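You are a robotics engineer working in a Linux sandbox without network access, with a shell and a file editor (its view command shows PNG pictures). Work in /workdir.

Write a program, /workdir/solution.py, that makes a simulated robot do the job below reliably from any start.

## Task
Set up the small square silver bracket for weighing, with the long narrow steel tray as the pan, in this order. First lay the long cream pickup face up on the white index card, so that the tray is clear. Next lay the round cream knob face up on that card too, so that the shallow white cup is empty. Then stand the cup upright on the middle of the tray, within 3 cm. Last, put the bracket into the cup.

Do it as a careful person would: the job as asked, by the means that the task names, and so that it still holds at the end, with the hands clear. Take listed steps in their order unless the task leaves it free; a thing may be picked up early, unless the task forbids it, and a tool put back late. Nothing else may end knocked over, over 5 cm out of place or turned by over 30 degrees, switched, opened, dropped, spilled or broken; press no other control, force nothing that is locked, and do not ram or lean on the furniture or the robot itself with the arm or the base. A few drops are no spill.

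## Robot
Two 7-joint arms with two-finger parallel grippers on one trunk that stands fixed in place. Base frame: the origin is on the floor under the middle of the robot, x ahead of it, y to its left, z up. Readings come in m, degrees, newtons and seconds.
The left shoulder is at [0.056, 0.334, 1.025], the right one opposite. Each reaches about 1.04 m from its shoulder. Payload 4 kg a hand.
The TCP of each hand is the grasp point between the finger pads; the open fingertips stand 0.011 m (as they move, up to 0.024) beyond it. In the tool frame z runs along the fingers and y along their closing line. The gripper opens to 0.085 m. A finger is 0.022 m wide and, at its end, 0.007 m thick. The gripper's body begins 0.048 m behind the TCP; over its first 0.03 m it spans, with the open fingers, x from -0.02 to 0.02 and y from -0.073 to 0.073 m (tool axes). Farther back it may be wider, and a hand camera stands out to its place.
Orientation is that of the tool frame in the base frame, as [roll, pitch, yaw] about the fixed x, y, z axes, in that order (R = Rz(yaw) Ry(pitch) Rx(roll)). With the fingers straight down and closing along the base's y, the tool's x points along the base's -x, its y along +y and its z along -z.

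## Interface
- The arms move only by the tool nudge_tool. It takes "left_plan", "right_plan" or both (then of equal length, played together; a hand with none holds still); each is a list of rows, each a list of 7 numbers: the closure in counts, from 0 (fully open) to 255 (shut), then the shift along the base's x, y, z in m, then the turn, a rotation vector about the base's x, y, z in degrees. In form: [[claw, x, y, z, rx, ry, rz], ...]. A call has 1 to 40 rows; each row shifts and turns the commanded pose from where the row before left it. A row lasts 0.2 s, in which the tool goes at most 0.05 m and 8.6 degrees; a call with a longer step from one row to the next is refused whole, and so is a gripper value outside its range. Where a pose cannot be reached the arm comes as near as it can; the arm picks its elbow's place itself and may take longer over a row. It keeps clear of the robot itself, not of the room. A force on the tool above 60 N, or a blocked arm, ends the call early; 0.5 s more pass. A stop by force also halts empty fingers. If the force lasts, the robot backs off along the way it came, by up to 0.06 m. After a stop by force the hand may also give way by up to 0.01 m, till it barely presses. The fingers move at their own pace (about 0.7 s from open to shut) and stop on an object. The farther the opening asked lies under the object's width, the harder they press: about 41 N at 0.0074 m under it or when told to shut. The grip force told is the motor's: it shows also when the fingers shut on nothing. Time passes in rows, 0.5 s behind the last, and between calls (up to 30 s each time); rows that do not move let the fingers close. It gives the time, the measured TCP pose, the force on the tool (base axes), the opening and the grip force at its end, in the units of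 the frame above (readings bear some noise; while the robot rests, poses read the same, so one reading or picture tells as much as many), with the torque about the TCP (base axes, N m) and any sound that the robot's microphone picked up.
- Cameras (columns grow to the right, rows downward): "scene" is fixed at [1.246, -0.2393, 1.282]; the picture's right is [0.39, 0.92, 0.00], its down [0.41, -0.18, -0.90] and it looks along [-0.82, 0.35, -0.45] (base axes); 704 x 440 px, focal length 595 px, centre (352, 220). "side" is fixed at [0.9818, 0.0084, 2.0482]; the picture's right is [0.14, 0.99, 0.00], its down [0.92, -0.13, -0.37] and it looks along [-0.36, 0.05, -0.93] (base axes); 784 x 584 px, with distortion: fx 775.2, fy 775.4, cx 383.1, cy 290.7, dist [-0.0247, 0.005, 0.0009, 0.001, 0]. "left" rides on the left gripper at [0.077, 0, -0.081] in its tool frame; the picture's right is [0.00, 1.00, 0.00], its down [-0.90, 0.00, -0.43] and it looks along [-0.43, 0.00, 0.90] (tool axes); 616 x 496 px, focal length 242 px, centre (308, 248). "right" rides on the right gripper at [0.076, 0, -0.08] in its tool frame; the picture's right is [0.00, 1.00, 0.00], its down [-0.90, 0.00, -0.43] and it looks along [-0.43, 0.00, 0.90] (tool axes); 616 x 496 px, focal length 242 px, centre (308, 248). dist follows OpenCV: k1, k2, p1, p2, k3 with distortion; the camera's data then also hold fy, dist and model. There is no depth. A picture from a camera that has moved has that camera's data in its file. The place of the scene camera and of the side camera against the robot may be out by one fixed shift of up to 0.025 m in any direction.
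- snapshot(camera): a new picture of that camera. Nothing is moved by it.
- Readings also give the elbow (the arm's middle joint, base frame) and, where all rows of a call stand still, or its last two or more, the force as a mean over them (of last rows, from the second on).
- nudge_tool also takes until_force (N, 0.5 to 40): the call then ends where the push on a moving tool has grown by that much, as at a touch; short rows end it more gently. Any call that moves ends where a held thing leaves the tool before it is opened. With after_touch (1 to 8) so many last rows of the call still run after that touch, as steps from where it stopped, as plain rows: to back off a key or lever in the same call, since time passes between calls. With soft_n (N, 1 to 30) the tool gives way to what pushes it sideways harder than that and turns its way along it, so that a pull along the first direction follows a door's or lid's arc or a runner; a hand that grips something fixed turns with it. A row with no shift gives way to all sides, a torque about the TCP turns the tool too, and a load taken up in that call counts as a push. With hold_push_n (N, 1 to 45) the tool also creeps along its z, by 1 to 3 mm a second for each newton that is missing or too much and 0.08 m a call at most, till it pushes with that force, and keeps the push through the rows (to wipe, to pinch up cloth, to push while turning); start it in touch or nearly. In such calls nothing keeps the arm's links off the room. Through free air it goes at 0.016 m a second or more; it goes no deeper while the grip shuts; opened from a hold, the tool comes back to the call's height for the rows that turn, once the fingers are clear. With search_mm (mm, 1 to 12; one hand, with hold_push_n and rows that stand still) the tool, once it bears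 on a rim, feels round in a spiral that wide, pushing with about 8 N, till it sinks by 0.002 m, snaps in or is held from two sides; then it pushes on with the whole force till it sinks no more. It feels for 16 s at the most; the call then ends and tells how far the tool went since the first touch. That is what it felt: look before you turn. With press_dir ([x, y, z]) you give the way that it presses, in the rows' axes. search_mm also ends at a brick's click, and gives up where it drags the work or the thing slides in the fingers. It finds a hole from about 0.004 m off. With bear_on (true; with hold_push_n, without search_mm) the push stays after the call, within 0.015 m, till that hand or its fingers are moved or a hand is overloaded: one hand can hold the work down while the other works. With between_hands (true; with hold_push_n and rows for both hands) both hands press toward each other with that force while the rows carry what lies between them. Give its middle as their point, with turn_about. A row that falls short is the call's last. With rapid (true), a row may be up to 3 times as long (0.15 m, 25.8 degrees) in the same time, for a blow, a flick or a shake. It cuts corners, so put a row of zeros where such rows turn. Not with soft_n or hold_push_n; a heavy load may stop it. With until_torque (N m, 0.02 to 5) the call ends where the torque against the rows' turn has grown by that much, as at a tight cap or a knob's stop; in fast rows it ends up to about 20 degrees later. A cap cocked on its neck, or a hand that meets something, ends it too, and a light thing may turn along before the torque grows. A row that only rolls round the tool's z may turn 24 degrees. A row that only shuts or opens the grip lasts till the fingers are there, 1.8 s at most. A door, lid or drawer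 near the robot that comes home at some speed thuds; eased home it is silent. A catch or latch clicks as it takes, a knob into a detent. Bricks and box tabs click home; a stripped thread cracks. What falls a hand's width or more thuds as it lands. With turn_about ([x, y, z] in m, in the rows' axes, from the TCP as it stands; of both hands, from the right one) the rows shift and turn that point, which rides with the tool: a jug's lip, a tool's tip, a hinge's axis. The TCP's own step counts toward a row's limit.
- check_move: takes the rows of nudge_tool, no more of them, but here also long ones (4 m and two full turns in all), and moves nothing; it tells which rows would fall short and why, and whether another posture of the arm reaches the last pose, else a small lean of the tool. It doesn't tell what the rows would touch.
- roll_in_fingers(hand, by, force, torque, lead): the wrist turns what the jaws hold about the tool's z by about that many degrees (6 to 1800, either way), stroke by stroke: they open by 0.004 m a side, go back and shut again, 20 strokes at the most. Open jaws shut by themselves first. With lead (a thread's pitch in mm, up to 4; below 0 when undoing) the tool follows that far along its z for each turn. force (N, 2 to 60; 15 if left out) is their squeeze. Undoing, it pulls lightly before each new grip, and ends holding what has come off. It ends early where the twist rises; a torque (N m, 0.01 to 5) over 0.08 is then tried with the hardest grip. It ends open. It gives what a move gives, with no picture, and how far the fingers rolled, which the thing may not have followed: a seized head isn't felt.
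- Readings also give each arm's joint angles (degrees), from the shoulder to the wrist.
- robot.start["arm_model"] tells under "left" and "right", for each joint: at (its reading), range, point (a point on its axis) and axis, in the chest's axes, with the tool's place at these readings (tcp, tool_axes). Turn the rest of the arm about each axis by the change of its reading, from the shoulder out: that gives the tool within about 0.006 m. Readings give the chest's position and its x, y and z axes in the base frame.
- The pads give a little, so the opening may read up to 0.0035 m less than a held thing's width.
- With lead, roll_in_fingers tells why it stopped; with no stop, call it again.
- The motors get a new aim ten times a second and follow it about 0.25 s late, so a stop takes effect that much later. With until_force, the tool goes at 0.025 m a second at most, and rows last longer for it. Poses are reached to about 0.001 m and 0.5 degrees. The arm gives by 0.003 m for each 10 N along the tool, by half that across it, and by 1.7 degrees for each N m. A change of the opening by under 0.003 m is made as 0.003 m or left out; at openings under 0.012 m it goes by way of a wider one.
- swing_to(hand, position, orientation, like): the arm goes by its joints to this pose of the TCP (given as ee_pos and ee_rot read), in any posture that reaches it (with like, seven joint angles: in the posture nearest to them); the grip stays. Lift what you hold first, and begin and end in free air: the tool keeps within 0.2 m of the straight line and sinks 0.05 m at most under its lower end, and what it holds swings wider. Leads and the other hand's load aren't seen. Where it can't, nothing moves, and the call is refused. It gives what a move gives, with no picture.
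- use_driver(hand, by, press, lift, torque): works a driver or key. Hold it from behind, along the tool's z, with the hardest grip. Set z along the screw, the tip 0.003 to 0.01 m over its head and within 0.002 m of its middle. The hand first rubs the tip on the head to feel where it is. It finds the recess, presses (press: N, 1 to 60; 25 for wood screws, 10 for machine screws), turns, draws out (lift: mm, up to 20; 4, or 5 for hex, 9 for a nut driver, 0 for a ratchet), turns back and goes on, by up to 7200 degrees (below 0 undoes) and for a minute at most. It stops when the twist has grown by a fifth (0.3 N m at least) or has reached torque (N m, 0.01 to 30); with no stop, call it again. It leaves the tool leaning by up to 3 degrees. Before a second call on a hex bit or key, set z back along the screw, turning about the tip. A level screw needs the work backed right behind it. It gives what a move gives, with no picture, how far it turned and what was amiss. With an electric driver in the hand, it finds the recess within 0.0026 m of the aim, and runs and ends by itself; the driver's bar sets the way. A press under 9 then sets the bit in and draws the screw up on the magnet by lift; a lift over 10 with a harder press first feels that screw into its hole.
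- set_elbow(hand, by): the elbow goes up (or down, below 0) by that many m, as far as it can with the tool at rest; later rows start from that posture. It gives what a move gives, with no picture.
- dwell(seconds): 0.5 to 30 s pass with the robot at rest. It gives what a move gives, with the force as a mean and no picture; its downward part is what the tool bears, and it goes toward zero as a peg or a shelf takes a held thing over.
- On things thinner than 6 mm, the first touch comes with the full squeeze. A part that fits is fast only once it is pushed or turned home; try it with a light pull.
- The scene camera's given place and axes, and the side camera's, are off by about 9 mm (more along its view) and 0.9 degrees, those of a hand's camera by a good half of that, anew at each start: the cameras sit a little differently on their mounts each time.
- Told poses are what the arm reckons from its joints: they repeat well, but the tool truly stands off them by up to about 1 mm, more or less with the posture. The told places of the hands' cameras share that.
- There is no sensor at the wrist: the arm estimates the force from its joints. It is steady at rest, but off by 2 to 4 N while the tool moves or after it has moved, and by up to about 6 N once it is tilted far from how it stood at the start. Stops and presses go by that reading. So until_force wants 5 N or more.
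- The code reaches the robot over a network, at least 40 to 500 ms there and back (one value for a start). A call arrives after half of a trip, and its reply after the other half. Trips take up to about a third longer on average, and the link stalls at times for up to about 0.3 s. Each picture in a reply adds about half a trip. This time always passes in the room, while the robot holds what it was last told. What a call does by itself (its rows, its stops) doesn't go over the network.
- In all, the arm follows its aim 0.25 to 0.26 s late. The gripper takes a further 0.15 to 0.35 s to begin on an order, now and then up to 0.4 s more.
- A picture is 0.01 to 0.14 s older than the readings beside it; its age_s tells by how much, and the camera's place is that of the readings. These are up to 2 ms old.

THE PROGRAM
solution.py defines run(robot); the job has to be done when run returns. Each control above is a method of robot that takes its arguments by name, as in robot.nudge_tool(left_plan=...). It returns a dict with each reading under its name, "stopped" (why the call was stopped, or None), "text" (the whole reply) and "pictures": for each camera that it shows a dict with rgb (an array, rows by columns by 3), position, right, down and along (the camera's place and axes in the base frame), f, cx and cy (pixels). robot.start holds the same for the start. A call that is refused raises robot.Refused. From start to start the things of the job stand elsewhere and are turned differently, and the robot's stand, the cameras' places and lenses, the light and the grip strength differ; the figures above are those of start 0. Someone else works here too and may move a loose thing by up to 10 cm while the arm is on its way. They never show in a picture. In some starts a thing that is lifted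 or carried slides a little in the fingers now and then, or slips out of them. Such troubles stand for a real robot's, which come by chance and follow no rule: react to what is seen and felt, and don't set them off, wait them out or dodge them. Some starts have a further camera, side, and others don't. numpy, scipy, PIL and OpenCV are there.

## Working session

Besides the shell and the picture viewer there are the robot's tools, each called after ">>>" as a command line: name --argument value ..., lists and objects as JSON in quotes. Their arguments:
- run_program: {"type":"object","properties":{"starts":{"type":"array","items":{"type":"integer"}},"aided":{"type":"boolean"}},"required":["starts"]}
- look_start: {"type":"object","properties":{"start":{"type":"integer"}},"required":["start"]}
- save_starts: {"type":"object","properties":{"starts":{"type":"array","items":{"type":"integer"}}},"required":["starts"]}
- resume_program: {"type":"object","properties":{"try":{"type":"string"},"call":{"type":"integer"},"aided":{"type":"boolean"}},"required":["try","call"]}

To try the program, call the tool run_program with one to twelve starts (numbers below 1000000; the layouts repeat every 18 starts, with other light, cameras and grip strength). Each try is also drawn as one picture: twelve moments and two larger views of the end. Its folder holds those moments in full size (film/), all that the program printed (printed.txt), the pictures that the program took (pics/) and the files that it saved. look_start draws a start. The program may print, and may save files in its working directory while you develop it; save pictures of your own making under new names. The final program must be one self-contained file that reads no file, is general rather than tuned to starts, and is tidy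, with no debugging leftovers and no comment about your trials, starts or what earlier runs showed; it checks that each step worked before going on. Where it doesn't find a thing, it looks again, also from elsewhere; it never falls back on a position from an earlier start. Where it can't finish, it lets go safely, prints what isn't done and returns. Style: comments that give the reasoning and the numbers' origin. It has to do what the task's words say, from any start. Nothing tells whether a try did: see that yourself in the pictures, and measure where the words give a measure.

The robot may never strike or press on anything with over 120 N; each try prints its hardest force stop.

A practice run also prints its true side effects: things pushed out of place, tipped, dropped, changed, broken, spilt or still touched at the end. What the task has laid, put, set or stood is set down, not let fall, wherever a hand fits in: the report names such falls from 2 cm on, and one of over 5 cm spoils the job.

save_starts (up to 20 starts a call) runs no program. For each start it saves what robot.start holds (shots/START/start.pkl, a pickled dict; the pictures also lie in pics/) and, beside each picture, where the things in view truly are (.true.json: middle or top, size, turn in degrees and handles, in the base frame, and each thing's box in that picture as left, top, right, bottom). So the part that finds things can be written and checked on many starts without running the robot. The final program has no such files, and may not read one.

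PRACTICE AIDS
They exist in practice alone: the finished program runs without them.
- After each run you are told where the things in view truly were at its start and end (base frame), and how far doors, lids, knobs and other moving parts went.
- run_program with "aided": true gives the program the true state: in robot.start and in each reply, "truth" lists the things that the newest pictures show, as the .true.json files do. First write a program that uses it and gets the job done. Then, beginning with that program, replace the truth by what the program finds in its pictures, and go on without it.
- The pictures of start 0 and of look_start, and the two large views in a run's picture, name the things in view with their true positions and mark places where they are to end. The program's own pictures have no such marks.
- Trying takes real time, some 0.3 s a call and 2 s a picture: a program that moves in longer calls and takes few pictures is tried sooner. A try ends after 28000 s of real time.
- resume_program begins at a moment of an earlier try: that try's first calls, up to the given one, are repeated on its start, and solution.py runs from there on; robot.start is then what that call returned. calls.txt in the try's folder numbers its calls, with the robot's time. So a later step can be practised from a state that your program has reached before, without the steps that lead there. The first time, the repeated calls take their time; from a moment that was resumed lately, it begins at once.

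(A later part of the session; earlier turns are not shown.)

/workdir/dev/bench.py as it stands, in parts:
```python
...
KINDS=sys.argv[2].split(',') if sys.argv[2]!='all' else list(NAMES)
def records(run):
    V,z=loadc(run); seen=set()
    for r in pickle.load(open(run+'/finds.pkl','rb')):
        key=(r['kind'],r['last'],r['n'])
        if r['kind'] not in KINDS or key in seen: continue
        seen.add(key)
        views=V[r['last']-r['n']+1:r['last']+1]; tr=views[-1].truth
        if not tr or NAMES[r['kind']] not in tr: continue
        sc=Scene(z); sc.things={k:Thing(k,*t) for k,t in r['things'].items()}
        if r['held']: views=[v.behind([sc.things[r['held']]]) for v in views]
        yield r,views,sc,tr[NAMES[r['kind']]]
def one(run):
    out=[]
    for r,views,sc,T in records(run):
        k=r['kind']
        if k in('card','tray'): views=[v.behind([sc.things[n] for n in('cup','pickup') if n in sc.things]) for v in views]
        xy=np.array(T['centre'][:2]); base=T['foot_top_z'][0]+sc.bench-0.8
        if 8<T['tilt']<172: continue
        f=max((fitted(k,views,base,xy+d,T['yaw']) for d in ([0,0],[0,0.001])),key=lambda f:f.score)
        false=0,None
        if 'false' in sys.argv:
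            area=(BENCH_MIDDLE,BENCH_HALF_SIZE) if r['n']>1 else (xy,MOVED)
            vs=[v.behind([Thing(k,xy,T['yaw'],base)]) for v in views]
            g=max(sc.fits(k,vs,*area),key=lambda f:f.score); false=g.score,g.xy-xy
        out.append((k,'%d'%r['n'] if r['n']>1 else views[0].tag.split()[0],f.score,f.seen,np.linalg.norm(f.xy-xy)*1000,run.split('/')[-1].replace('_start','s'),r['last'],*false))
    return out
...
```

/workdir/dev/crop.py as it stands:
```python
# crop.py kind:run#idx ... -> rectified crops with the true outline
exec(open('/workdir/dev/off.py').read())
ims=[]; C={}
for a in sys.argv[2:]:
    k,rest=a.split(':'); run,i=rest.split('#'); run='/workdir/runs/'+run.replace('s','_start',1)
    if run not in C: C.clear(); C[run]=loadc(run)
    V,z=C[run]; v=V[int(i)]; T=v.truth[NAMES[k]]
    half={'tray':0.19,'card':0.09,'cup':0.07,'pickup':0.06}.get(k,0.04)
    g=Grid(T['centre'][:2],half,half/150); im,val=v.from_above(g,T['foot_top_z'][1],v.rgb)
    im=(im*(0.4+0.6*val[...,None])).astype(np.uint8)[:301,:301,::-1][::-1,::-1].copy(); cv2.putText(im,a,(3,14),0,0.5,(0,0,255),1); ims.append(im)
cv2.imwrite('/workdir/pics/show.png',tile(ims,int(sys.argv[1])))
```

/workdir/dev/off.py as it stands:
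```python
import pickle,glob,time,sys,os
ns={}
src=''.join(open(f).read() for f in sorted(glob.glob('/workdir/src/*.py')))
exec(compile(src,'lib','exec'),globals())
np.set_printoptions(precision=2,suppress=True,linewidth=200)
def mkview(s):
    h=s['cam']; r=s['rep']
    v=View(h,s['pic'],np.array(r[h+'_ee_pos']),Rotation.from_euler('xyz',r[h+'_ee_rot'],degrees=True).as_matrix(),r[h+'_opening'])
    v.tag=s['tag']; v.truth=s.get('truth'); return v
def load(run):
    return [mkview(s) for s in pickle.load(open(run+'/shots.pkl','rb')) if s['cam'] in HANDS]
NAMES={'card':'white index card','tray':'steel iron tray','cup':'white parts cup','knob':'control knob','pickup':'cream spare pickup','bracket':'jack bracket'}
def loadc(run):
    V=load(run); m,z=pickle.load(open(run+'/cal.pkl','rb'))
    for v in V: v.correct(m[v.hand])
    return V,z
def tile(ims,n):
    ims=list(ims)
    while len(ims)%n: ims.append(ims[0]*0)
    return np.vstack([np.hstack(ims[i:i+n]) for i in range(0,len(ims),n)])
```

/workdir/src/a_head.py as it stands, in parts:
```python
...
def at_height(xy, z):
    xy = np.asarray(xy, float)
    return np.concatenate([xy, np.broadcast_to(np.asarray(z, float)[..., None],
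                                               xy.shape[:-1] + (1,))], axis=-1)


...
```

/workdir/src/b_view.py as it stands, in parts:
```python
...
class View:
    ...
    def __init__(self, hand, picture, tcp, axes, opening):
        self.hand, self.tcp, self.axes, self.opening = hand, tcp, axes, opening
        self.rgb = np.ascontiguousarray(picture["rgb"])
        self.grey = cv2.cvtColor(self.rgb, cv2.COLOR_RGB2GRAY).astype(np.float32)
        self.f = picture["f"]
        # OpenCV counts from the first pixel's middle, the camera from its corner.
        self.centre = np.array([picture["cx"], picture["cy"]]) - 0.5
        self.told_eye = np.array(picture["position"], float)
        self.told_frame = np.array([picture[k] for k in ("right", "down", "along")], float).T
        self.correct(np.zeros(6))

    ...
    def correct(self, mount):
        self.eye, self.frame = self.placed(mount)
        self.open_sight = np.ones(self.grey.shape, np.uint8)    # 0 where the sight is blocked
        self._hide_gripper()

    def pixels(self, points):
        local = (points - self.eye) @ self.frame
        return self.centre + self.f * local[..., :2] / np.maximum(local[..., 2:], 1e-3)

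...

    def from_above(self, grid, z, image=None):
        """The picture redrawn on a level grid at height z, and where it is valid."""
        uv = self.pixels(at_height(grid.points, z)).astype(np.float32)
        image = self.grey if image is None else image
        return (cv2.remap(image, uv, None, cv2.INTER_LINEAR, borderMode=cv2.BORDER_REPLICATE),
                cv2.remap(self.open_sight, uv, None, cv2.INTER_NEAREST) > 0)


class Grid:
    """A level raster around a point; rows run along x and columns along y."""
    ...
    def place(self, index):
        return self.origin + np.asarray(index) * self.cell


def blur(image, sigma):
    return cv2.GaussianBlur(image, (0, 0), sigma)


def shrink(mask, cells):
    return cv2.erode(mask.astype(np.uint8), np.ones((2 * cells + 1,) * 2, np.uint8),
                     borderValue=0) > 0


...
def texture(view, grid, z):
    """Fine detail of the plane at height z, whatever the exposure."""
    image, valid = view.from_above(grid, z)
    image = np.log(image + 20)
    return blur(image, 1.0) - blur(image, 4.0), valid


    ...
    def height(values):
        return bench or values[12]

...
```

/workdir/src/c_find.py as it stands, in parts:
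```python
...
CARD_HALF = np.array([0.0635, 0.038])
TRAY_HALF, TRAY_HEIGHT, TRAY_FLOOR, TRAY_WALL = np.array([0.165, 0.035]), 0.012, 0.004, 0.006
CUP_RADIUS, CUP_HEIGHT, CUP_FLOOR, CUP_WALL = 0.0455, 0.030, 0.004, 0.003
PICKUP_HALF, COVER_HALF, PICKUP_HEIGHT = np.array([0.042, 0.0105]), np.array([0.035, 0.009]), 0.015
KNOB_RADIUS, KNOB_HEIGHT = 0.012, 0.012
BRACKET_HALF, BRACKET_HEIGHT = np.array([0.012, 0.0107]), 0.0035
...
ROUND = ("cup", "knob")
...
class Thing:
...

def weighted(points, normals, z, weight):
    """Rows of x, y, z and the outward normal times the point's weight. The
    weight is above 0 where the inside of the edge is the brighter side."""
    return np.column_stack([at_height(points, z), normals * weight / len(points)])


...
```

View /workdir/pics/show.png

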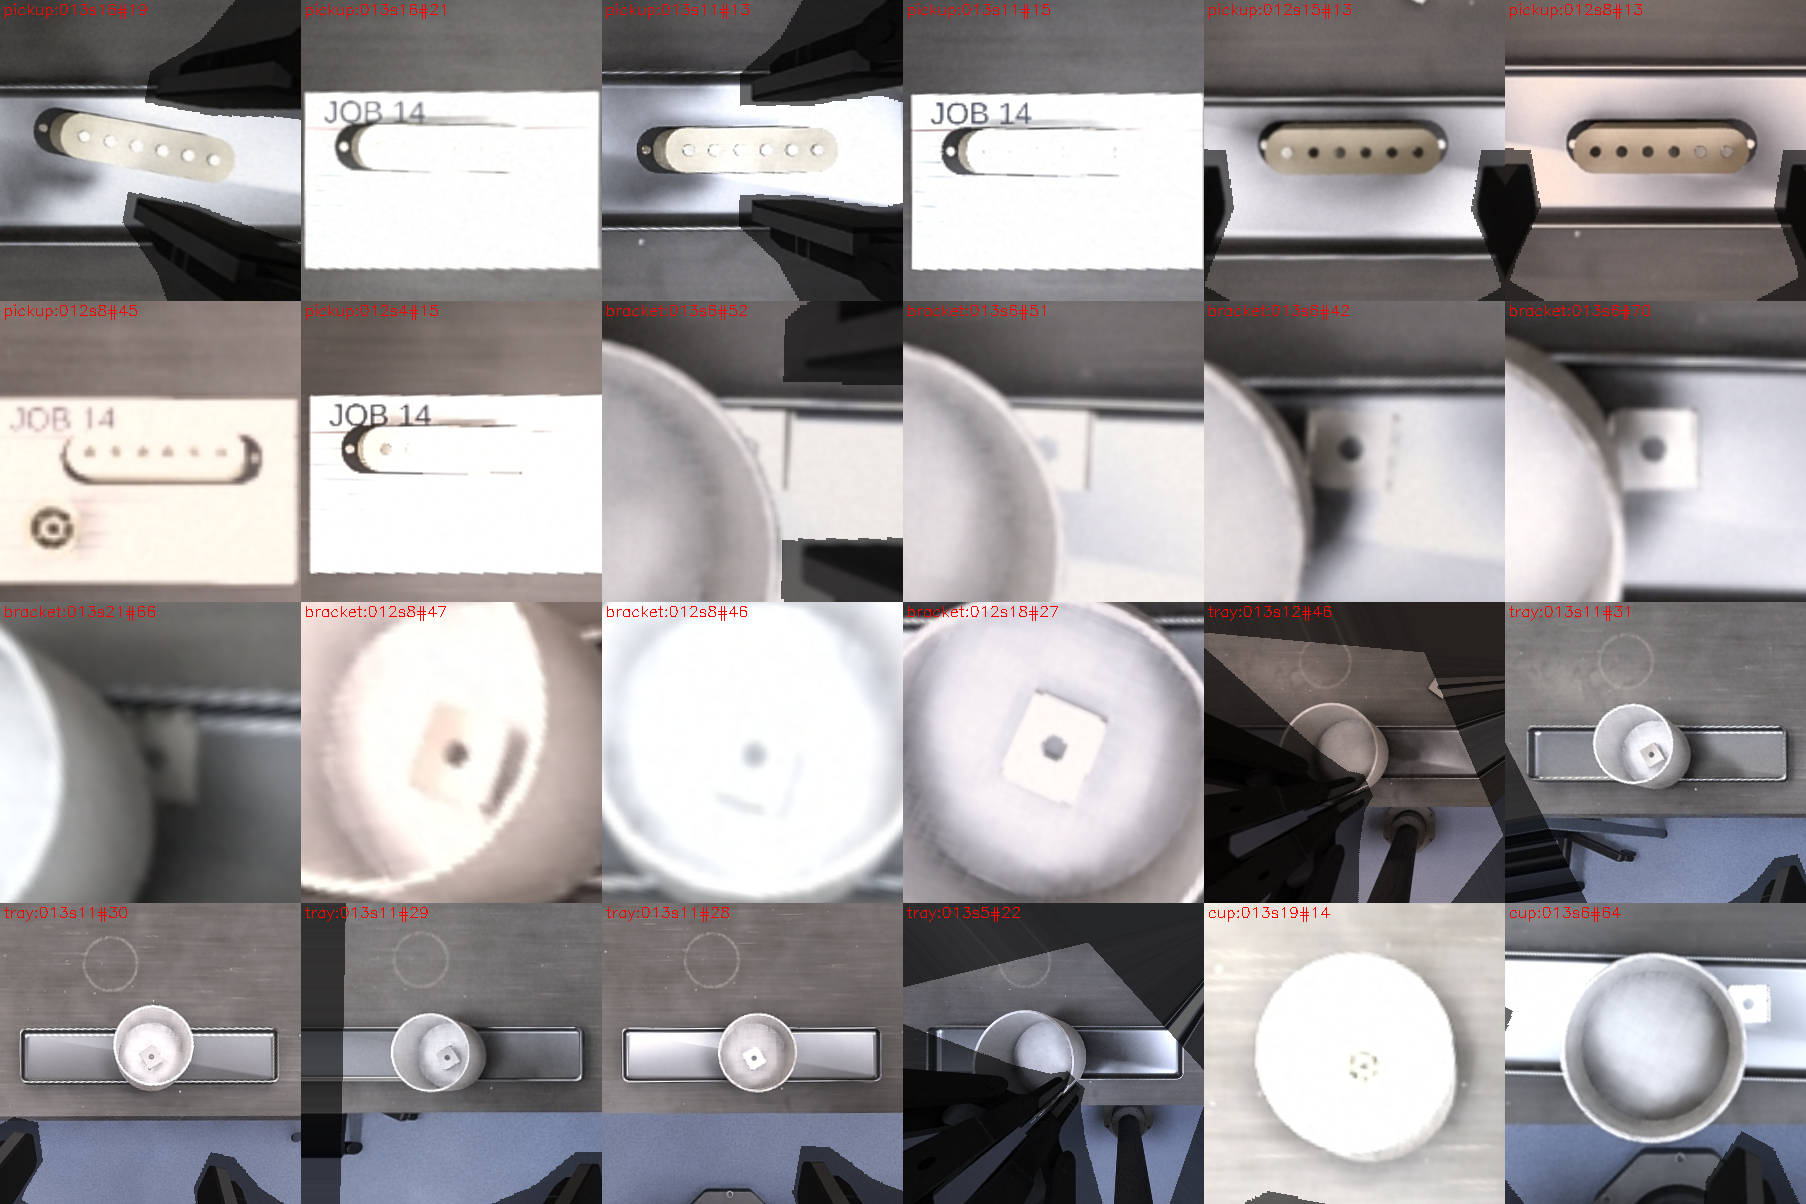

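```bash
cd /workdir && cp -r src src_v2 && time python3 dev/bench.py 012,013 all false | sed -E 's/low: ([^ ]+) ([^ ]+).*FALSE/\1 \2 FALSE/'
```

```text
bracket 12       n 29 med0.81 err1.2/2.1 0.35/1.00(012s8#43) 0.40/1.00(012s8#59) FALSE 0.54(013s12#11) [0.22 0.75]
bracket 4        n 40 med0.41 err1.4/2.8 0.12/1.00(013s21#66) 0.27/1.00(012s8#47) FALSE 0.61(013s14#31) [0.34 0.36]
bracket laid     n 14 med0.78 err0.9/2.4 0.63/1.00(012s18#27) 0.66/1.00(013s16#33) FALSE 0.43(012s18#27) [-0.07 -0.02]
bracket overview n 14 med0.77 err1.5/2.3 0.46/1.00(013s6#42) 0.66/1.00(013s6#83) FALSE 0.38(013s6#43) [-0.05  0.01]
bracket pick     n 46 med0.89 err1.2/1.8 0.24/1.00(013s6#52) 0.34/1.00(013s6#51) FALSE 0.55(013s6#31) [0.03 0.07]
card    12       n 29 med0.76 err1.3/2.7 0.69/1.00(013s19#11) 0.72/1.00(012s18#43) FALSE 0.52(013s21#11) [ 0.28 -0.05]
card    4        n 43 med0.78 err1.4/2.7 0.68/1.00(013s19#15) 0.72/1.00(012s8#47) FALSE 0.61(013s12#67) [ 0.38 -0.04]
card    carry    n 34 med0.79 err1.2/2.5 0.67/0.46(013s6#14) 0.69/0.46(013s9#14) FALSE 0.39(013s12#14) [-0.01 -0.02]
cup     12       n 29 med0.70 err1.3/2.2 0.43/1.00(013s19#11) 0.56/1.00(012s18#43) FALSE 0.27(013s12#11) [ 0. -0.]
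cup     4        n 43 med0.71 err1.4/3.8 0.34/1.00(013s21#43) 0.36/1.00(013s6#63) FALSE 0.27(013s21#43) [-0.  0.]
cup     carry    n 14 med0.57 err1.3/2.1 0.52/0.54(013s9#26) 0.54/0.50(013s7#26) FALSE 0.14(012s18#26) [0.02 0.07]
cup     laid     n 27 med0.72 err1.5/3.2 0.63/1.00(013s7#23) 0.67/1.00(013s13#23) FALSE 0.25(013s14#23) [-0.11 -0.07]
cup     overview n  1 med0.21 err2.1/2.1 low: 0.21/1.00(013s6#64) FALSE 0.29(013s6#64) [0. 0.]
cup     pick     n 54 med0.71 err1.7/3.8 0.26/1.00(013s6#66) 0.32/0.75(013s6#67) FALSE 0.47(013s6#66) [0. 0.]
knob    12       n 30 med0.67 err1.2/2.3 0.41/1.00(013s19#11) 0.42/1.00(013s19#27) FALSE 0.28(013s14#11) [-0.32 -0.95]
knob    4        n 43 med0.64 err1.2/2.6 0.36/1.00(013s19#15) 0.57/1.00(012s2#31) FALSE 0.46(013s21#29) [-0.1   0.61]
knob    laid     n 17 med0.74 err1.1/2.5 0.67/1.00(012s8#19) 0.69/1.00(013s12#19) FALSE 0.36(012s8#19) [-0.01  0.08]
knob    pick     n 34 med0.82 err1.4/1.9 0.73/1.00(013s7#17) 0.74/1.00(012s18#17) FALSE 0.25(012s18#16) [-0.05 -0.11]
pickup  12       n 30 med0.53 err1.3/2.6 0.37/1.00(012s18#43) 0.37/1.00(013s19#11) FALSE 0.33(012s2#43) [0.26 0.89]
pickup  4        n 43 med0.50 err1.3/2.6 0.39/1.00(012s8#47) 0.41/1.00(012s8#31) FALSE 0.38(012s8#31) [-0.27  0.29]
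pickup  laid     n 17 med0.73 err1.2/2.6 0.42/1.00(013s16#21) 0.44/1.00(013s11#15) FALSE 0.42(012s2#15) [ 0.01 -0.02]
pickup  pick     n 38 med0.65 err1.2/2.7 0.31/1.00(013s16#19) 0.32/1.00(013s11#13) FALSE 0.49(013s6#12) [0.01 0.03]
tray    12       n 29 med0.65 err1.1/2.3 0.54/0.86(012s18#43) 0.55/0.87(012s8#59) FALSE 0.25(012s2#43) [0.36 0.62]
tray    4        n 43 med0.57 err1.5/2.2 0.45/0.85(013s11#31) 0.49/0.86(012s8#31) FALSE 0.30(013s19#15) [ 0.36 -0.58]
tray    carry    n 28 med0.57 err1.3/5.1 0.24/0.22(013s12#46) 0.24/0.22(013s12#78) FALSE 0.16(013s13#22) [0.08 0.  ]
tray    overview n  2 med0.84 err0.9/0.9 0.84/0.65(013s14#32) 0.84/0.71(013s13#32) FALSE 0.13(013s13#32) [ 0.09 -0.  ]
real	7m40.752s
user	14m38.407s
sys	0m20.736s
```

```bash
cd /workdir && python3 - <<'EOF'
s=open('src/c_find.py').read()
head=s[:s.index('def weighted(')]
new='''def edge(points, normals, z, weight, sure):
    """Part of an outline, as rows of four complex numbers: the point (x + iy),
    its height, and what it asks of the two layers of edge_field(). The weight is
    above 0 where the inside is the brighter side, and `sure` tells how far that
    can be relied on; for the rest, any edge that runs the right way will do."""
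    return np.column_stack([points, np.full(len(points), z),
                            normals * weight * sure / len(points),
                            normals ** 2 * abs(weight) * (1 - sure) / len(points)])


def spun(edges, yaw):
    return edges * np.exp(1j * math.radians(yaw) * np.array([1, 0, 1, 2]))


def flat(values):
    """Complex numbers as pairs of reals along the last axis, for OpenCV."""
    return np.ascontiguousarray(values, np.complex64).view(np.float32)


def mirrored(edges):
    """Edges and their twins half a turn away, sharing their weight."""
    return np.vstack([edges, spun(edges, 180)]) * [1, 1, 0.5, 0.5]


def arc(radius, z, weight, sure=1.0, middle=0.0, span=360.0):
    count = max(8, int(radius * math.radians(span) / 0.002))
    normals = np.exp(1j * np.radians(span * ((np.arange(count) + 0.5) / count - 0.5)))
    return edge(middle + radius * normals, normals, z, weight, sure)


def sides(half, z, weight, sure=1.0, corner=0.0, ends=False):
    """The two long sides of a rectangle, or its two ends, short of the corners."""
    (along, across), normal = (half[::-1], 1) if ends else (half, 1j)
    run = np.linspace(corner - along, along - corner, max(6, int(along / 0.001)))
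    return mirrored(edge(normal * (across + 1j * run), np.full(len(run), normal), z, weight, sure))


def outline(*edges):
    edges = np.vstack(edges)
    edges[:, 2:] /= np.abs(edges[:, 2:]).sum()
    return edges


# The ends of long things weigh more than their length would give them, or any
# straight edge would pass for them. Bare metal is brighter or darker than what
# lies beside it, depending on what it mirrors.
OUTLINES = {
    "card": outline(sides(CARD_HALF, 0, 1), sides(CARD_HALF, 0, 1, ends=True)),
    # The rolled rim shines as a line 3 mm wide, and the floor is lighter than the wall.
    "tray": outline(*[sides(TRAY_HALF - inset, z, weight * share, 1.0, 0.008, ends)
                      for inset, z, weight in ((0, TRAY_HEIGHT, 1), (0.003, TRAY_HEIGHT, -0.6),
                                               (TRAY_WALL, TRAY_FLOOR, 0.7))
                      for ends, share in ((False, 1), (True, 0.6))]),
    "cup": outline(arc(CUP_RADIUS + 0.0004, CUP_HEIGHT, 1, 0.5),
                   arc(CUP_RADIUS - CUP_WALL, CUP_HEIGHT, -0.7)),
    # A cream cover with six poles, 10.4 mm apart, on a black plate with two ears.
    "pickup": outline(
        sides(COVER_HALF, PICKUP_HEIGHT, 0.8, 0.3, corner=COVER_HALF[1]),
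        mirrored(arc(0.0093, PICKUP_HEIGHT, 1, 0.3, 0.026, 180)),
        *[arc(0.0024, PICKUP_HEIGHT, -0.1, 0.3, 0.0104 * (k - 2.5)) for k in range(6)],
        mirrored(arc(0.0105, 0.001, -0.7, 1.0, 0.032, 160))),
    # The knob's face as it lies in the cup: skirt, dark hollow, socket and bore.
    "knob": outline(arc(KNOB_RADIUS, KNOB_HEIGHT, 0.5, 0.3), arc(0.0084, KNOB_HEIGHT, -1),
                    arc(0.0048, KNOB_HEIGHT, 0.5), arc(0.002, KNOB_HEIGHT, -0.3)),
    "bracket": outline(sides(BRACKET_HALF, BRACKET_HEIGHT, 1, 0.3, 0.002),
                       sides(BRACKET_HALF, BRACKET_HEIGHT, 1, 0.3, 0.002, ends=True),
                       arc(0.003, BRACKET_HEIGHT, -1.4)),
}


def edge_field(views, grid, z):
    """The edges on the plane at height z, in two complex layers of size up to 1:
    the way in which it gets darker, and the way across any edge of brightness or
    colour, its angle doubled so that both senses agree. Also how well each cell is
    seen. Near views count more in the mean, and burnt-out places hardly at all."""
    total, weights = np.zeros(grid.shape + (2,), np.complex64), np.zeros(grid.shape, np.float32)
    seen = np.zeros(grid.shape, np.float32)
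    for view in views:
        tones, valid = view.from_above(grid, z, view.tones)
        if not valid.any():
            continue
        tones = blur(tones, max(0.5, 0.0005 / grid.cell))
        along_x, along_y = np.gradient(tones[..., :2], grid.cell, axis=(0, 1))
        slopes = along_x + 1j * along_y
        darker, across = -slopes[..., 0], (slopes ** 2).sum(2)
        # An edge counts half at 4 % a millimetre, well over the bench's grain.
        darker /= np.abs(darker) + 40
        across /= np.abs(across) + 40 * np.sqrt(np.abs(across)) + 1e-6
        weight = valid * (1 - 0.9 * tones[..., 2]) / (
            ((grid.points - view.eye[:2]) ** 2).sum(2) + (view.eye[2] - z) ** 2)
        total += np.dstack([darker, across]) * weight[..., None]
        weights += weight
        seen = np.maximum(seen, valid * (1 - BURNT * tones[..., 2]))
    return total / np.maximum(weights, 1e-6)[..., None], seen
BURNT = 0.5

def levels(kind):
    """An outline's edges, height by height."""
    edges = OUTLINES[kind]
    return {z: edges[edges[:, 1] == z] for z in np.unique(edges[:, 1].real)}


def candidates(kind, views, base, middle, half_size):
    """The three best (xy, yaw) of an outline, tried at every cell and turn."""
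    radius = np.abs(OUTLINES[kind][:, 0]).max()
    cell = 0.002 if radius > 0.05 else 0.0015
    pad = int(radius / cell) + 2
    grid = Grid(middle, np.add(half_size, pad * cell), cell)
    fields = [(edges, flat(edge_field(views, grid, base + z)[0]))
              for z, edges in levels(kind).items()]
    # Between two turns that are tried, the outline's far end moves by two cells.
    yaws = [0.0] if kind in ROUND else np.arange(0, 180, math.degrees(2 * cell / radius))
    best, best_yaw = -1.0, 0.0
    for yaw in yaws:
        score = 0.0
        for edges, field in fields:
            edges = spun(edges, yaw)
            cells = np.rint(flat(edges[:, :1]) / cell).astype(int) + pad
            kernel = np.zeros((2 * pad + 1, 2 * pad + 1, 4), np.float32)
            np.add.at(kernel, tuple(cells.T), flat(edges[:, 2:]))
            score = score + cv2.matchTemplate(field, kernel, cv2.TM_CCORR)
        best_yaw, best = np.where(score > best, yaw, best_yaw), np.maximum(score, best)
    found = []
    for _ in range(3):
        r, c = np.unravel_index(best.argmax(), best.shape)
        found.append((grid.place((r + pad, c + pad)), float(best_yaw[r, c])))
        best[max(r - 3, 0):r + 4, max(c - 3, 0):c + 4] = -1
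    return found


def fitted(kind, views, base, xy, yaw):
    """The outline settled onto the pictures' edges from a pose near the right one."""
    points = spun(OUTLINES[kind], yaw)[:, :1]
    grid = Grid(xy, np.abs(flat(points)).max(0) + 0.012, 0.0005)
    fields = []
    for z, edges in levels(kind).items():
        field, seen = edge_field(views, grid, base + z)
        fields.append((edges, flat(field), seen))

    def pose(step):     # each of the three steps moves the outline by about a millimetre
        turned = 0.0 if kind in ROUND else math.degrees(0.001 * step[2] / np.abs(points).max())
        return xy + 0.001 * step[:2], yaw + turned

    def fit(step):
        (place, angle), score, share = pose(step), 0.0, 0.0
        for edges, field, seen in fields:
            edges = spun(edges, angle)
            cells = (place + flat(edges[:, :1]) - grid.origin) / grid.cell
            cells = cells[None, :, ::-1].astype(np.float32)
            score += (cv2.remap(field, cells, None, cv2.INTER_LINEAR)[0] * flat(edges[:, 2:])).sum()
            share += cv2.remap(seen, cells, None, cv2.INTER_LINEAR)[0] @ np.abs(edges[:, 2:]).sum(1)
        return score, share

    step = minimize(lambda step: -fit(step)[0], np.zeros(3), method="Nelder-Mead",
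                    options={"initial_simplex": np.vstack([np.zeros(3), np.eye(3)]),
                             "xatol": 0.05, "fatol": 1e-3}).x
    score, share = fit(step)
    # What is hidden does not count against a fit, as long as most is in sight.
    return Thing(kind, *pose(step), base, score / max(share, 0.6), share)


'''
open('src/c_find.py','w').write(head+new)
b=open('src/b_view.py').read()
b=b.replace('''        self.grey = cv2.cvtColor(self.rgb, cv2.COLOR_RGB2GRAY).astype(np.float32)
''','''        # Brightness, cream tint, and where the picture is burnt out all around. On
        # a log scale, so that an edge is as strong in shade as in light.
        logs = np.log(self.rgb.astype(np.float32) + 20)
        self.tones = np.dstack([logs @ np.float32([0.3, 0.59, 0.11]), logs[..., 0] - logs[..., 2],
                                shrink(self.rgb.max(2) > 247, 1).astype(np.float32)])
''')
b=b.replace("np.ones(self.grey.shape, np.uint8)    # 0","np.ones(self.rgb.shape[:2], np.uint8)     # 0")
b=b.replace('''    def from_above(self, grid, z, image=None):
        """The picture redrawn on a level grid at height z, and where it is valid."""
        uv = self.pixels(at_height(grid.points, z)).astype(np.float32)
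        image = self.grey if image is None else image
''','''    def from_above(self, grid, z, image):
        """A layer of the picture redrawn on a level grid at height z, and where it is valid."""
        uv = self.pixels(at_height(grid.points, z)).astype(np.float32)
''')
b=b.replace('''    image, valid = view.from_above(grid, z)
    image = np.log(image + 20)
''','''    image, valid = view.from_above(grid, z, view.tones[..., 0])
''')
open('src/b_view.py','w').write(b)
t=open('dev/bench.py').read()
t=t.replace("if 'false' in sys.argv:","if 'false' in sys.argv and (r['n']==1 or (run,r['last']) in HARD):")
t=t.replace("def records(run):","HARD={('/workdir/runs/'+a.replace('s','_start',1),b) for a,b in (('013s12',11),('013s14',31),('013s12',67),('013s21',29),('012s8',31),('013s19',15),('013s19',11),('012s2',43))}\ndef records(run):")
open('dev/bench.py','w').write(t)
EOF
time python3 dev/bench.py 012,013 all false | sed -E 's/low: ([^ ]+) ([^ ]+) ([^ ]+).*FALSE/\1 \2 \3 FALSE/'
```

```text
bracket 12       n 29 med0.80 err1.2/2.0 0.49/1.00(012s18#43) 0.51/1.00(012s8#43) 0.52/1.00(012s15#59) FALSE 0.43(013s12#11) [0.22 0.75]
bracket 4        n 40 med0.54 err1.3/3.7 0.22/1.00(013s21#66) 0.29/1.00(013s6#75) 0.31/1.00(013s6#82) FALSE 0.48(013s14#31) [-0.3  -0.29]
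bracket laid     n 14 med0.78 err0.9/2.4 0.67/0.96(012s18#27) 0.67/1.00(012s15#27) 0.75/0.92(013s16#33) FALSE 0.44(012s4#27) [-0.11 -0.02]
bracket overview n 14 med0.78 err1.2/2.3 0.46/1.00(013s6#42) 0.62/0.99(013s6#65) 0.66/1.00(013s6#83) FALSE 0.45(013s6#76) [0.01 0.01]
bracket pick     n 46 med0.89 err1.2/1.8 0.22/1.00(013s6#52) 0.37/1.00(013s6#51) 0.63/1.00(013s6#70) FALSE 0.51(013s6#31) [0.03 0.07]
card    12       n 29 med0.77 err1.2/2.7 0.72/1.00(013s19#11) 0.73/1.00(012s18#43) 0.74/0.99(013s12#11) FALSE 0.51(012s2#43) [ 0.28 -0.05]
card    4        n 43 med0.79 err1.4/2.3 0.73/1.00(012s8#47) 0.73/1.00(013s19#15) 0.76/1.00(012s8#31) FALSE 0.63(013s19#15) [ 0.38 -0.04]
card    carry    n 34 med0.80 err1.2/2.5 0.67/0.46(013s6#14) 0.70/0.45(013s5#18) 0.70/0.46(013s9#14) FALSE 0.39(013s12#14) [-0.01 -0.02]
cup     12       n 29 med0.70 err1.3/2.2 0.53/0.84(013s19#11) 0.57/1.00(012s18#43) 0.60/1.00(013s7#11) FALSE 0.27(013s12#11) [ 0. -0.]
cup     4        n 43 med0.71 err1.4/3.8 0.38/1.00(013s6#63) 0.44/1.00(013s21#43) 0.52/0.92(013s19#15) FALSE 0.26(012s8#31) [-0.28  0.02]
cup     carry    n 14 med0.60 err1.3/2.0 0.54/0.47(013s7#26) 0.57/0.49(013s10#27) 0.58/0.52(013s11#26) FALSE 0.17(012s8#26) [-0.01 -0.09]
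cup     laid     n 27 med0.73 err1.4/3.2 0.67/0.99(013s13#23) 0.68/1.00(012s3#29) 0.69/1.00(013s10#24) FALSE 0.27(013s14#23) [-0.11 -0.07]
cup     overview n  1 med0.35 err2.0/2.0 low: 0.35/0.98(013s6#64) FALSE 0.31(013s6#64) [0. 0.]
cup     pick     n 54 med0.70 err1.7/3.8 0.36/0.98(013s6#66) 0.38/0.74(013s6#67) 0.40/0.73(013s21#60) FALSE 0.46(013s6#66) [0. 0.]
knob    12       n 30 med0.68 err1.2/2.3 0.49/0.92(013s19#27) 0.49/0.89(013s19#11) 0.57/1.00(012s18#43) FALSE 0.27(013s19#11) [-0.14  0.16]
knob    4        n 43 med0.67 err1.2/2.8 0.45/0.96(013s19#15) 0.59/1.00(012s2#31) 0.61/1.00(012s4#31) FALSE 0.48(013s21#29) [-0.1   0.61]
knob    laid     n 17 med0.79 err1.2/2.5 0.75/1.00(012s2#19) 0.75/0.89(012s8#19) 0.75/1.00(013s9#19) FALSE 0.35(012s8#19) [-0.01  0.08]
knob    pick     n 34 med0.84 err1.5/2.0 0.78/1.00(013s16#22) 0.80/0.99(013s7#17) 0.80/1.00(013s7#16) FALSE 0.29(013s12#17) [ 0.02 -0.03]
pickup  12       n 30 med0.57 err1.3/2.5 0.45/1.00(012s15#43) 0.46/1.00(012s18#43) 0.47/1.00(012s18#59) FALSE 0.29(012s2#43) [ 0.21 -0.29]
pickup  4        n 43 med0.53 err1.3/2.6 0.45/1.00(012s15#47) 0.46/1.00(012s15#31) 0.47/1.00(012s18#47) FALSE 0.35(013s19#15) [0.35 0.19]
pickup  laid     n 17 med0.71 err1.1/2.5 0.43/0.98(012s2#15) 0.46/0.80(013s11#15) 0.49/0.77(013s16#21) FALSE 0.37(013s10#15) [0.01 0.02]
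pickup  pick     n 38 med0.71 err1.2/2.6 0.41/1.00(012s2#12) 0.47/0.99(013s16#19) 0.49/0.78(013s16#18) FALSE 0.46(013s6#13) [0.01 0.03]
tray    12       n 29 med0.65 err1.1/2.3 0.54/0.86(012s18#43) 0.55/0.87(012s8#59) 0.56/0.86(012s8#43) FALSE 0.25(012s2#43) [0.36 0.62]
tray    4        n 43 med0.57 err1.5/2.2 0.44/0.85(013s11#31) 0.48/0.86(013s13#31) 0.50/0.86(012s8#31) FALSE 0.29(013s19#15) [ 0.36 -0.58]
tray    carry    n 28 med0.57 err1.4/3.5 0.23/0.22(013s12#46) 0.24/0.22(013s12#78) 0.25/0.22(013s12#54) FALSE 0.16(013s13#22) [ 0.08 -0.02]
tray    overview n  2 med0.83 err0.9/1.0 low: 0.82/0.71(013s13#32) 0.84/0.65(013s14#32) FALSE 0.13(013s13#32) [ 0.09 -0.  ]
real	3m31.717s
user	6m19.498s
sys	0m5.466s
```

```bash
cd /workdir && python3 dev/crop.py 6 pickup:012s2#12 pickup:012s2#13 pickup:012s2#15 pickup:012s15#44 pickup:012s15#45 pickup:012s15#47 pickup:013s16#18 pickup:013s6#13 pickup:013s10#15 bracket:013s6#31 bracket:012s4#27 bracket:013s6#76
```

```text
(no output)
```

View /workdir/pics/show.png

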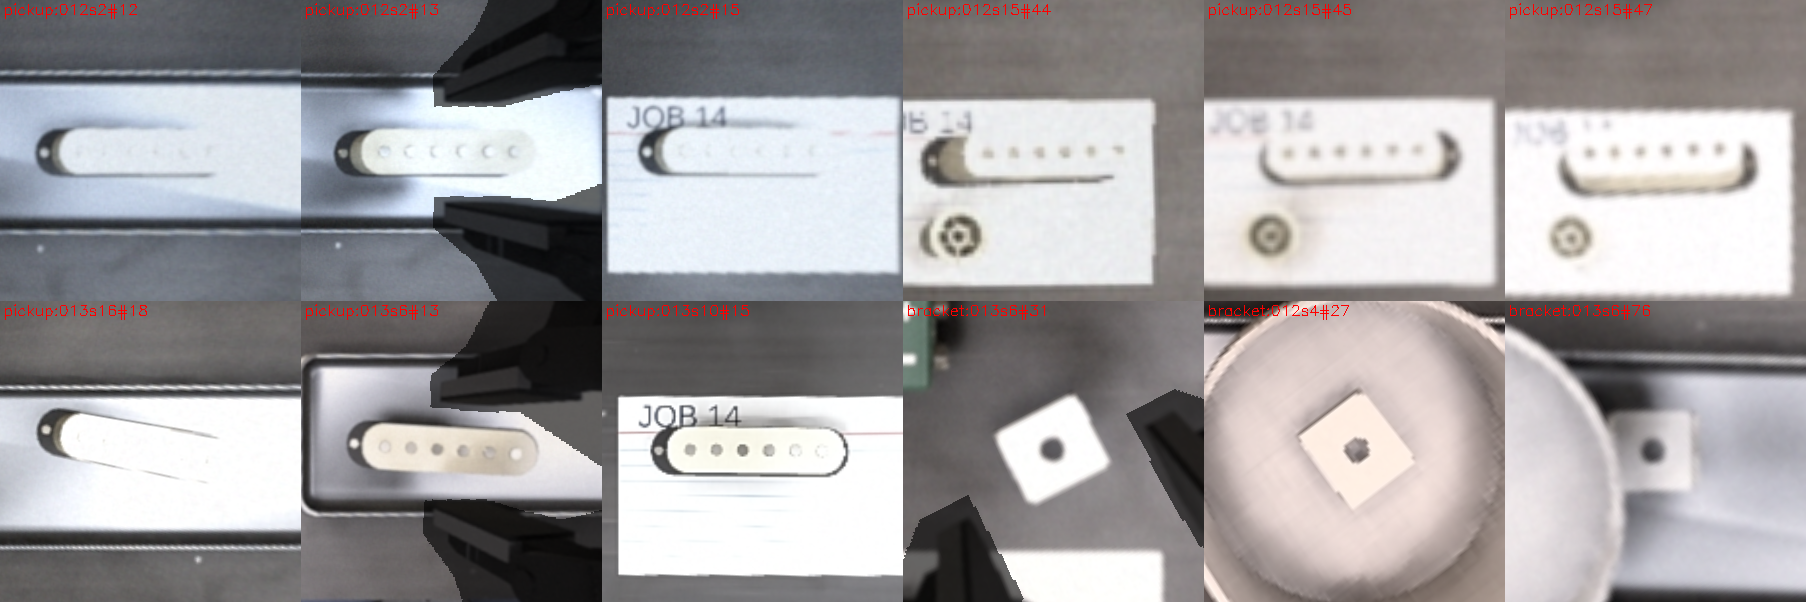

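```bash
cd /workdir && python3 - <<'EOF'
b=open('src/b_view.py').read()
old=b[b.index("        logs = np.log(self.rgb"):b.index("        self.f = picture")]
b=b.replace(old,'''        logs = np.log(self.rgb.astype(np.float32) + 20)
        light = logs @ np.float32([0.3, 0.59, 0.11])
        burnt = shrink(blur(light, 0.7) > np.percentile(light, 99.5) - 0.05, 1)
        self.tones = np.dstack([light, logs[..., 0] - logs[..., 2], burnt]).astype(np.float32)
''')
open('src/b_view.py','w').write(b)
s=open('src/c_find.py').read()
s=s.replace("darker, across = -slopes[..., 0], (slopes ** 2).sum(2)","darker, across = -slopes[..., 0] - KY * slopes[..., 1], (slopes ** 2).sum(2)").replace("BURNT = 0.5\n","BURNT = 0.5; KY = 0\n")
open('src/c_find.py','w').write(s)
EOF
cat > /tmp/p1.py <<'EOF'
KY=1.0
def pk(sure,ws=0.8,wp=0.1,we=0.7,wc=1):
    return outline(
        sides(COVER_HALF, PICKUP_HEIGHT, ws, sure, corner=COVER_HALF[1]),
        mirrored(arc(0.0093, PICKUP_HEIGHT, wc, sure, 0.026, 180)),
        *[arc(0.0024, PICKUP_HEIGHT, -wp, 0.3, 0.0104 * (k - 2.5)) for k in range(6)],
        mirrored(arc(0.0105, 0.001, -we, 1.0, 0.032, 160)))
OUTLINES['pickup']=pk(0.5)
EOF
F='s/low: ([^ ]+) ([^ ]+) ([^ ]+).*FALSE/\1 \2 \3 FALSE/'
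python3 dev/bench.py 012,013 pickup,knob false | sed -E "$F"; echo; python3 dev/bench.py 012,013 pickup,knob false /tmp/p1.py | sed -E "$F"
```

```text
knob    12       n 30 med0.68 err1.2/2.3 0.48/0.92(013s19#27) 0.48/0.90(013s19#11) 0.56/1.00(012s18#43) FALSE 0.24(013s12#11) [ 0.23 -0.79]
knob    4        n 43 med0.66 err1.2/2.8 0.45/0.97(013s19#15) 0.60/0.99(012s2#31) 0.60/0.99(013s7#31) FALSE 0.48(013s21#29) [-0.1   0.61]
knob    laid     n 17 med0.80 err1.2/2.5 0.75/0.89(012s8#19) 0.76/1.00(013s9#19) 0.76/0.92(012s15#19) FALSE 0.35(012s8#19) [-0.01  0.08]
knob    pick     n 34 med0.84 err1.5/2.0 0.80/0.99(013s7#17) 0.81/0.99(013s7#16) 0.82/0.99(012s8#16) FALSE 0.29(013s12#17) [ 0.02 -0.03]
pickup  12       n 30 med0.61 err1.3/2.5 0.48/1.00(012s18#43) 0.49/1.00(012s18#59) 0.52/0.97(012s3#65) FALSE 0.29(012s2#43) [ 0.21 -0.29]
pickup  4        n 43 med0.56 err1.3/2.6 0.50/0.95(013s7#31) 0.51/0.93(012s8#31) 0.51/0.93(012s15#31) FALSE 0.33(012s8#31) [-0.27  0.29]
pickup  laid     n 17 med0.71 err1.1/2.5 0.47/0.80(013s11#15) 0.50/0.77(013s16#21) 0.53/0.80(012s2#15) FALSE 0.37(012s2#15) [ 0.01 -0.02]
pickup  pick     n 38 med0.71 err1.2/2.6 0.47/0.99(013s16#19) 0.50/0.95(013s11#13) 0.50/0.76(013s16#18) FALSE 0.46(013s6#13) [0.01 0.03]

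knob    12       n 30 med0.67 err1.2/2.3 0.40/0.90(013s19#11) 0.42/0.92(013s19#27) 0.54/1.00(012s18#43) FALSE 0.26(013s12#11) [ 0.23 -0.79]
knob    4        n 43 med0.65 err1.2/2.8 0.39/0.97(013s19#15) 0.59/1.00(012s4#31) 0.60/0.99(012s2#31) FALSE 0.50(013s21#29) [-0.1   0.61]
knob    laid     n 17 med0.80 err1.2/2.5 0.74/0.92(012s15#19) 0.74/0.89(012s8#19) 0.77/1.00(013s9#19) FALSE 0.34(012s8#19) [-0.01  0.08]
knob    pick     n 34 med0.85 err1.5/2.0 0.81/0.99(012s8#16) 0.81/0.99(013s7#17) 0.82/0.99(013s7#16) FALSE 0.29(013s12#17) [ 0.02 -0.03]
pickup  12       n 30 med0.60 err1.3/2.5 0.47/1.00(012s18#43) 0.48/1.00(012s18#59) 0.50/0.94(012s8#43) FALSE 0.31(012s2#43) [0.26 0.9 ]
pickup  4        n 43 med0.55 err1.3/2.6 0.49/0.93(012s8#47) 0.49/0.93(012s8#31) 0.50/0.93(012s15#31) FALSE 0.34(012s8#31) [-0.27  0.29]
pickup  laid     n 17 med0.72 err1.3/2.6 0.48/0.80(013s11#15) 0.49/0.77(013s16#21) 0.52/0.80(012s4#15) FALSE 0.39(013s11#15) [ 0.01 -0.03]
pickup  pick     n 38 med0.71 err1.2/2.6 0.47/0.99(013s16#19) 0.49/0.95(013s11#13) 0.51/0.76(013s16#18) FALSE 0.47(013s6#12) [0.01 0.03]
```

```bash
cd /workdir && grep -A40 "PLAN True ('left', 'cup'" runs/013_start9/log.txt | cut -c1-190 | head -22; echo; grep -A40 "'cup', 'lean'" runs/013_start10/log.txt | cut -c1-190 | head -20; grep -h "INHAND cup" runs/01[23]*/log.txt | cut -c14-80 | sort | uniq | head -40 | paste - - -
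```

```text
[169.1 c59] PLAN True ('left', 'cup', 'lean', 5, 'toe', 0.011, 'yaw', 0.0, 'gap', 0.008, 'ahead', 0.0, 'h', -5, -55, array([0.7055, 0.0299]), 0.1)
[174.7 c62]    find#20/1  cup [0.7261 0.2799] 0 b0.8004 sc0.76 seen0.94 | err [ 1.1 -0.1] dz0.4 yaw0 tilt0
[179.3 c65]    find#21/1  cup [0.7265 0.2805] 0 b0.8004 sc0.73 seen0.73 | err [1.5 0.5] dz0.4 yaw0 tilt0
[185.4 c66]    feel False above goal 0.2 [-0.1, -2.1, 0.2]
[187.3 c67]    grip 0.0055 18.4 [0.7212 0.2373 0.8387]
[191.9 c68]    grip 0.0051 18.0 [0.6673 0.0058 0.8619]
[191.9 c69]    INHAND cup [ 1.3 -2.  -7.2] tilt 4 yaw 
[191.9 c69]    find#22/1  tray [0.7055 0.0314] 90 b0.8004 sc0.67 seen0.38 | err [0.5 1.4] dz0.4 yaw-0 tilt0
[198.3 c70]    feel True above goal 4.4 [-0.4, -1.3, 2.6]
[205.8 c74]    find#23/1  cup [0.705  0.0284] 0 b0.8124 sc0.76 seen0.95 | err [1.  0.4] dz0.4 yaw0 tilt0
[205.8 c74] PLAN True ('right', 'bracket', 'lean', 15, 'toe', 0.0011, 'yaw', 90, 'gap', 0.008, 'ahead', 0, 'h', -2, 29, array([0.705 , 0.0284]), 0.96)
[213.7 c77]    find#24/1  bracket [ 0.7894 -0.3351] 87 b0.8004 sc0.92 seen1.00 | err [ 0.4 -0.1] dz0.4 yaw0 tilt0
[218.2 c80]    find#25/1  bracket [ 0.7892 -0.3349] 88 b0.8004 sc0.92 seen1.00 | err [0.2 0.1] dz0.4 yaw1 tilt0
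[222.9 c81]    feel True above goal 4.7 [1.3, 0.5, 1.4]
[229.1 c85]    grip 0.0242 19.5 [ 0.792  -0.3343  0.826 ]
[235.1 c86]    grip 0.0242 19.1 [0.7082 0.0289 0.876 ]
[235.1 c87]    INHAND bracket [-1.3 -0.1  0.7] tilt 0 yaw 0
[235.1 c87]    find#26/1  cup [0.7051 0.0285] 0 b0.8124 sc0.52 seen0.54 | err [1.1 0.5] dz0.4 yaw0 tilt0
[241.5 c88]    feel False above goal 0.9 [2.1, 0.2, 3.7]
[243.4 c89]    TRUE MOVE white parts cup [0.704, 0.028, 0.827] -143.0 -> [0.706, 0.025, 0.827] -143.0 tilt 0
[248.1 c92]    find#27/1  bracket [0.7088 0.0245] 119 b0.8164 sc0.84 seen1.00 | err [ 0.8 -0.5] dz0.4 yaw-0 tilt0
[256.0 c98]    find#31/4  card [ 0.7051 -0.2403] 90 b0.8004 sc0.81 seen1.00 | err [ 0.1 -0.3] dz0.4 yaw-0 tilt0

[137.6 c59] PLAN True ('left', 'cup', 'lean', 0, 'toe', 0.011, 'yaw', 0.0, 'gap', 0.008, 'ahead', 0.0, 'h', 0, -23, array([0.6567, 0.0795]), 0.0)
[140.9 c61]    find#20/1  cup [0.6769 0.3293] 0 b0.8005 sc0.70 seen0.97 | err [ 1.9 -0.7] dz0.5 yaw0 tilt0
[143.6 c64]    find#21/1  cup [0.6768 0.3302] 0 b0.8005 sc0.64 seen0.73 | err [1.8 0.2] dz0.5 yaw0 tilt0
[148.5 c65]    feel False above goal -0.4 [-0.8, -0.6, 0.0]
[150.3 c66]    grip 0.0053 41.9 [0.6772 0.2858 0.8378]
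[154.5 c67]    grip 0.0048 41.2 [0.6396 0.0383 0.8601]
[154.5 c68]    INHAND cup [-1.5 -3.7 -8.3] tilt 5 yaw 
[154.5 c68]    find#22/1  tray [0.6557 0.0867] 91 b0.8005 sc0.55 seen0.68 | err [0.7 6.7] dz0.5 yaw1 tilt0
[158.0 c69]    grip 0.0048 41.0 [0.6385 0.046  0.8641]
[158.0 c70]    INHAND cup [-1.1 -3.3 -6.3] tilt 4 yaw 
[158.0 c70]    find#23/1  tray [0.6578 0.0867] 90 b0.8005 sc0.73 seen0.75 | err [2.8 6.7] dz0.5 yaw-0 tilt0
[163.1 c71]    feel True above goal 5.9 [-1.0, -0.2, 0.7]
[168.6 c75]    find#24/1  cup [0.6556 0.0823] 0 b0.8125 sc0.69 seen1.00 | err [ 2.6 -0.7] dz0.5 yaw0 tilt0
[168.6 c75] PLAN True ('left', 'bracket', 'lean', 20, 'toe', 0.0011, 'yaw', 90, 'gap', 0.008, 'ahead', 0, 'h', -56, -23, array([0.6556, 0.0823]), 1.4)
[170.8 c77]    find#25/1  bracket [0.7803 0.1318] 34 b0.8005 sc0.92 seen1.00 | err [ 1.3 -0.2] dz0.5 yaw0 tilt0
[173.7 c80]    find#26/1  bracket [0.7805 0.1313] 34 b0.8005 sc0.93 seen1.00 | err [ 1.5 -0.7] dz0.5 yaw-0 tilt0
[177.8 c81]    feel True above goal 4.8 [-1.3, -0.1, 0.2]
[180.7 c83]    grip 0.0241 42.8 [0.7812 0.1289 0.8276]
[184.0 c84]    grip 0.0241 41.9 [0.6567 0.0825 0.8763]
[184.0 c85]    INHAND bracket [-3.7 -1.3 -1.3] tilt 0 yaw 1
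   INHAND cup [ -0.4  -2.9 -13.3] tilt 8 yaw 	   INHAND cup [ 0.  -2.4 -8. ] tilt 5 yaw 	   INHAND cup [ 0.1 -3.  -7.9] tilt 5 yaw 
   INHAND cup [ 0.2 -3.  -7.4] tilt 5 yaw 	   INHAND cup [ 1.4 -2.6 -7. ] tilt 5 yaw 	   INHAND cup [-0.  -2.3 -8.1] tilt 5 yaw 
   INHAND cup [-0.6 -3.5 -9.6] tilt 5 yaw 	   INHAND cup [-0.8 -2.9 -7.2] tilt 4 yaw 	  INHAND cup [  0.8  -2.7 -13.5] tilt 5 yaw 
  INHAND cup [  0.9  -2.3 -10.7] tilt 5 yaw 	  INHAND cup [ 0.  -2.8 -5.5] tilt 5 yaw 	  INHAND cup [ 0.1 -1.9 -5.8] tilt 4 yaw 
  INHAND cup [ 0.2 -2.2 -7.5] tilt 4 yaw 	  INHAND cup [ 0.3 -2.1 -6.5] tilt 4 yaw 	  INHAND cup [ 0.4 -3.3 -6.9] tilt 5 yaw 
  INHAND cup [ 0.5 -2.7 -6.4] tilt 3 yaw 	  INHAND cup [ 0.7 -1.5 -9.7] tilt 5 yaw 	  INHAND cup [ 1.3 -2.  -7.2] tilt 4 yaw 
  INHAND cup [-0.1 -2.  -7.6] tilt 5 yaw 	  INHAND cup [-0.2 -2.4 -6.7] tilt 4 yaw 	  INHAND cup [-0.4 -3.1 -9.4] tilt 4 yaw 
  INHAND cup [-0.6 -2.5 -8.1] tilt 4 yaw 	  INHAND cup [-0.8 -2.8 -6.5] tilt 4 yaw 	  INHAND cup [-0.9 -2.6 -5.3] tilt 4 yaw 
  INHAND cup [-0.9 -2.7 -6.7] tilt 4 yaw 	  INHAND cup [-1.1 -3.3 -6.3] tilt 4 yaw 	  INHAND cup [-1.2 -2.6 -7.4] tilt 5 yaw 
  INHAND cup [-1.5 -3.7 -8.3] tilt 5 yaw 		
```

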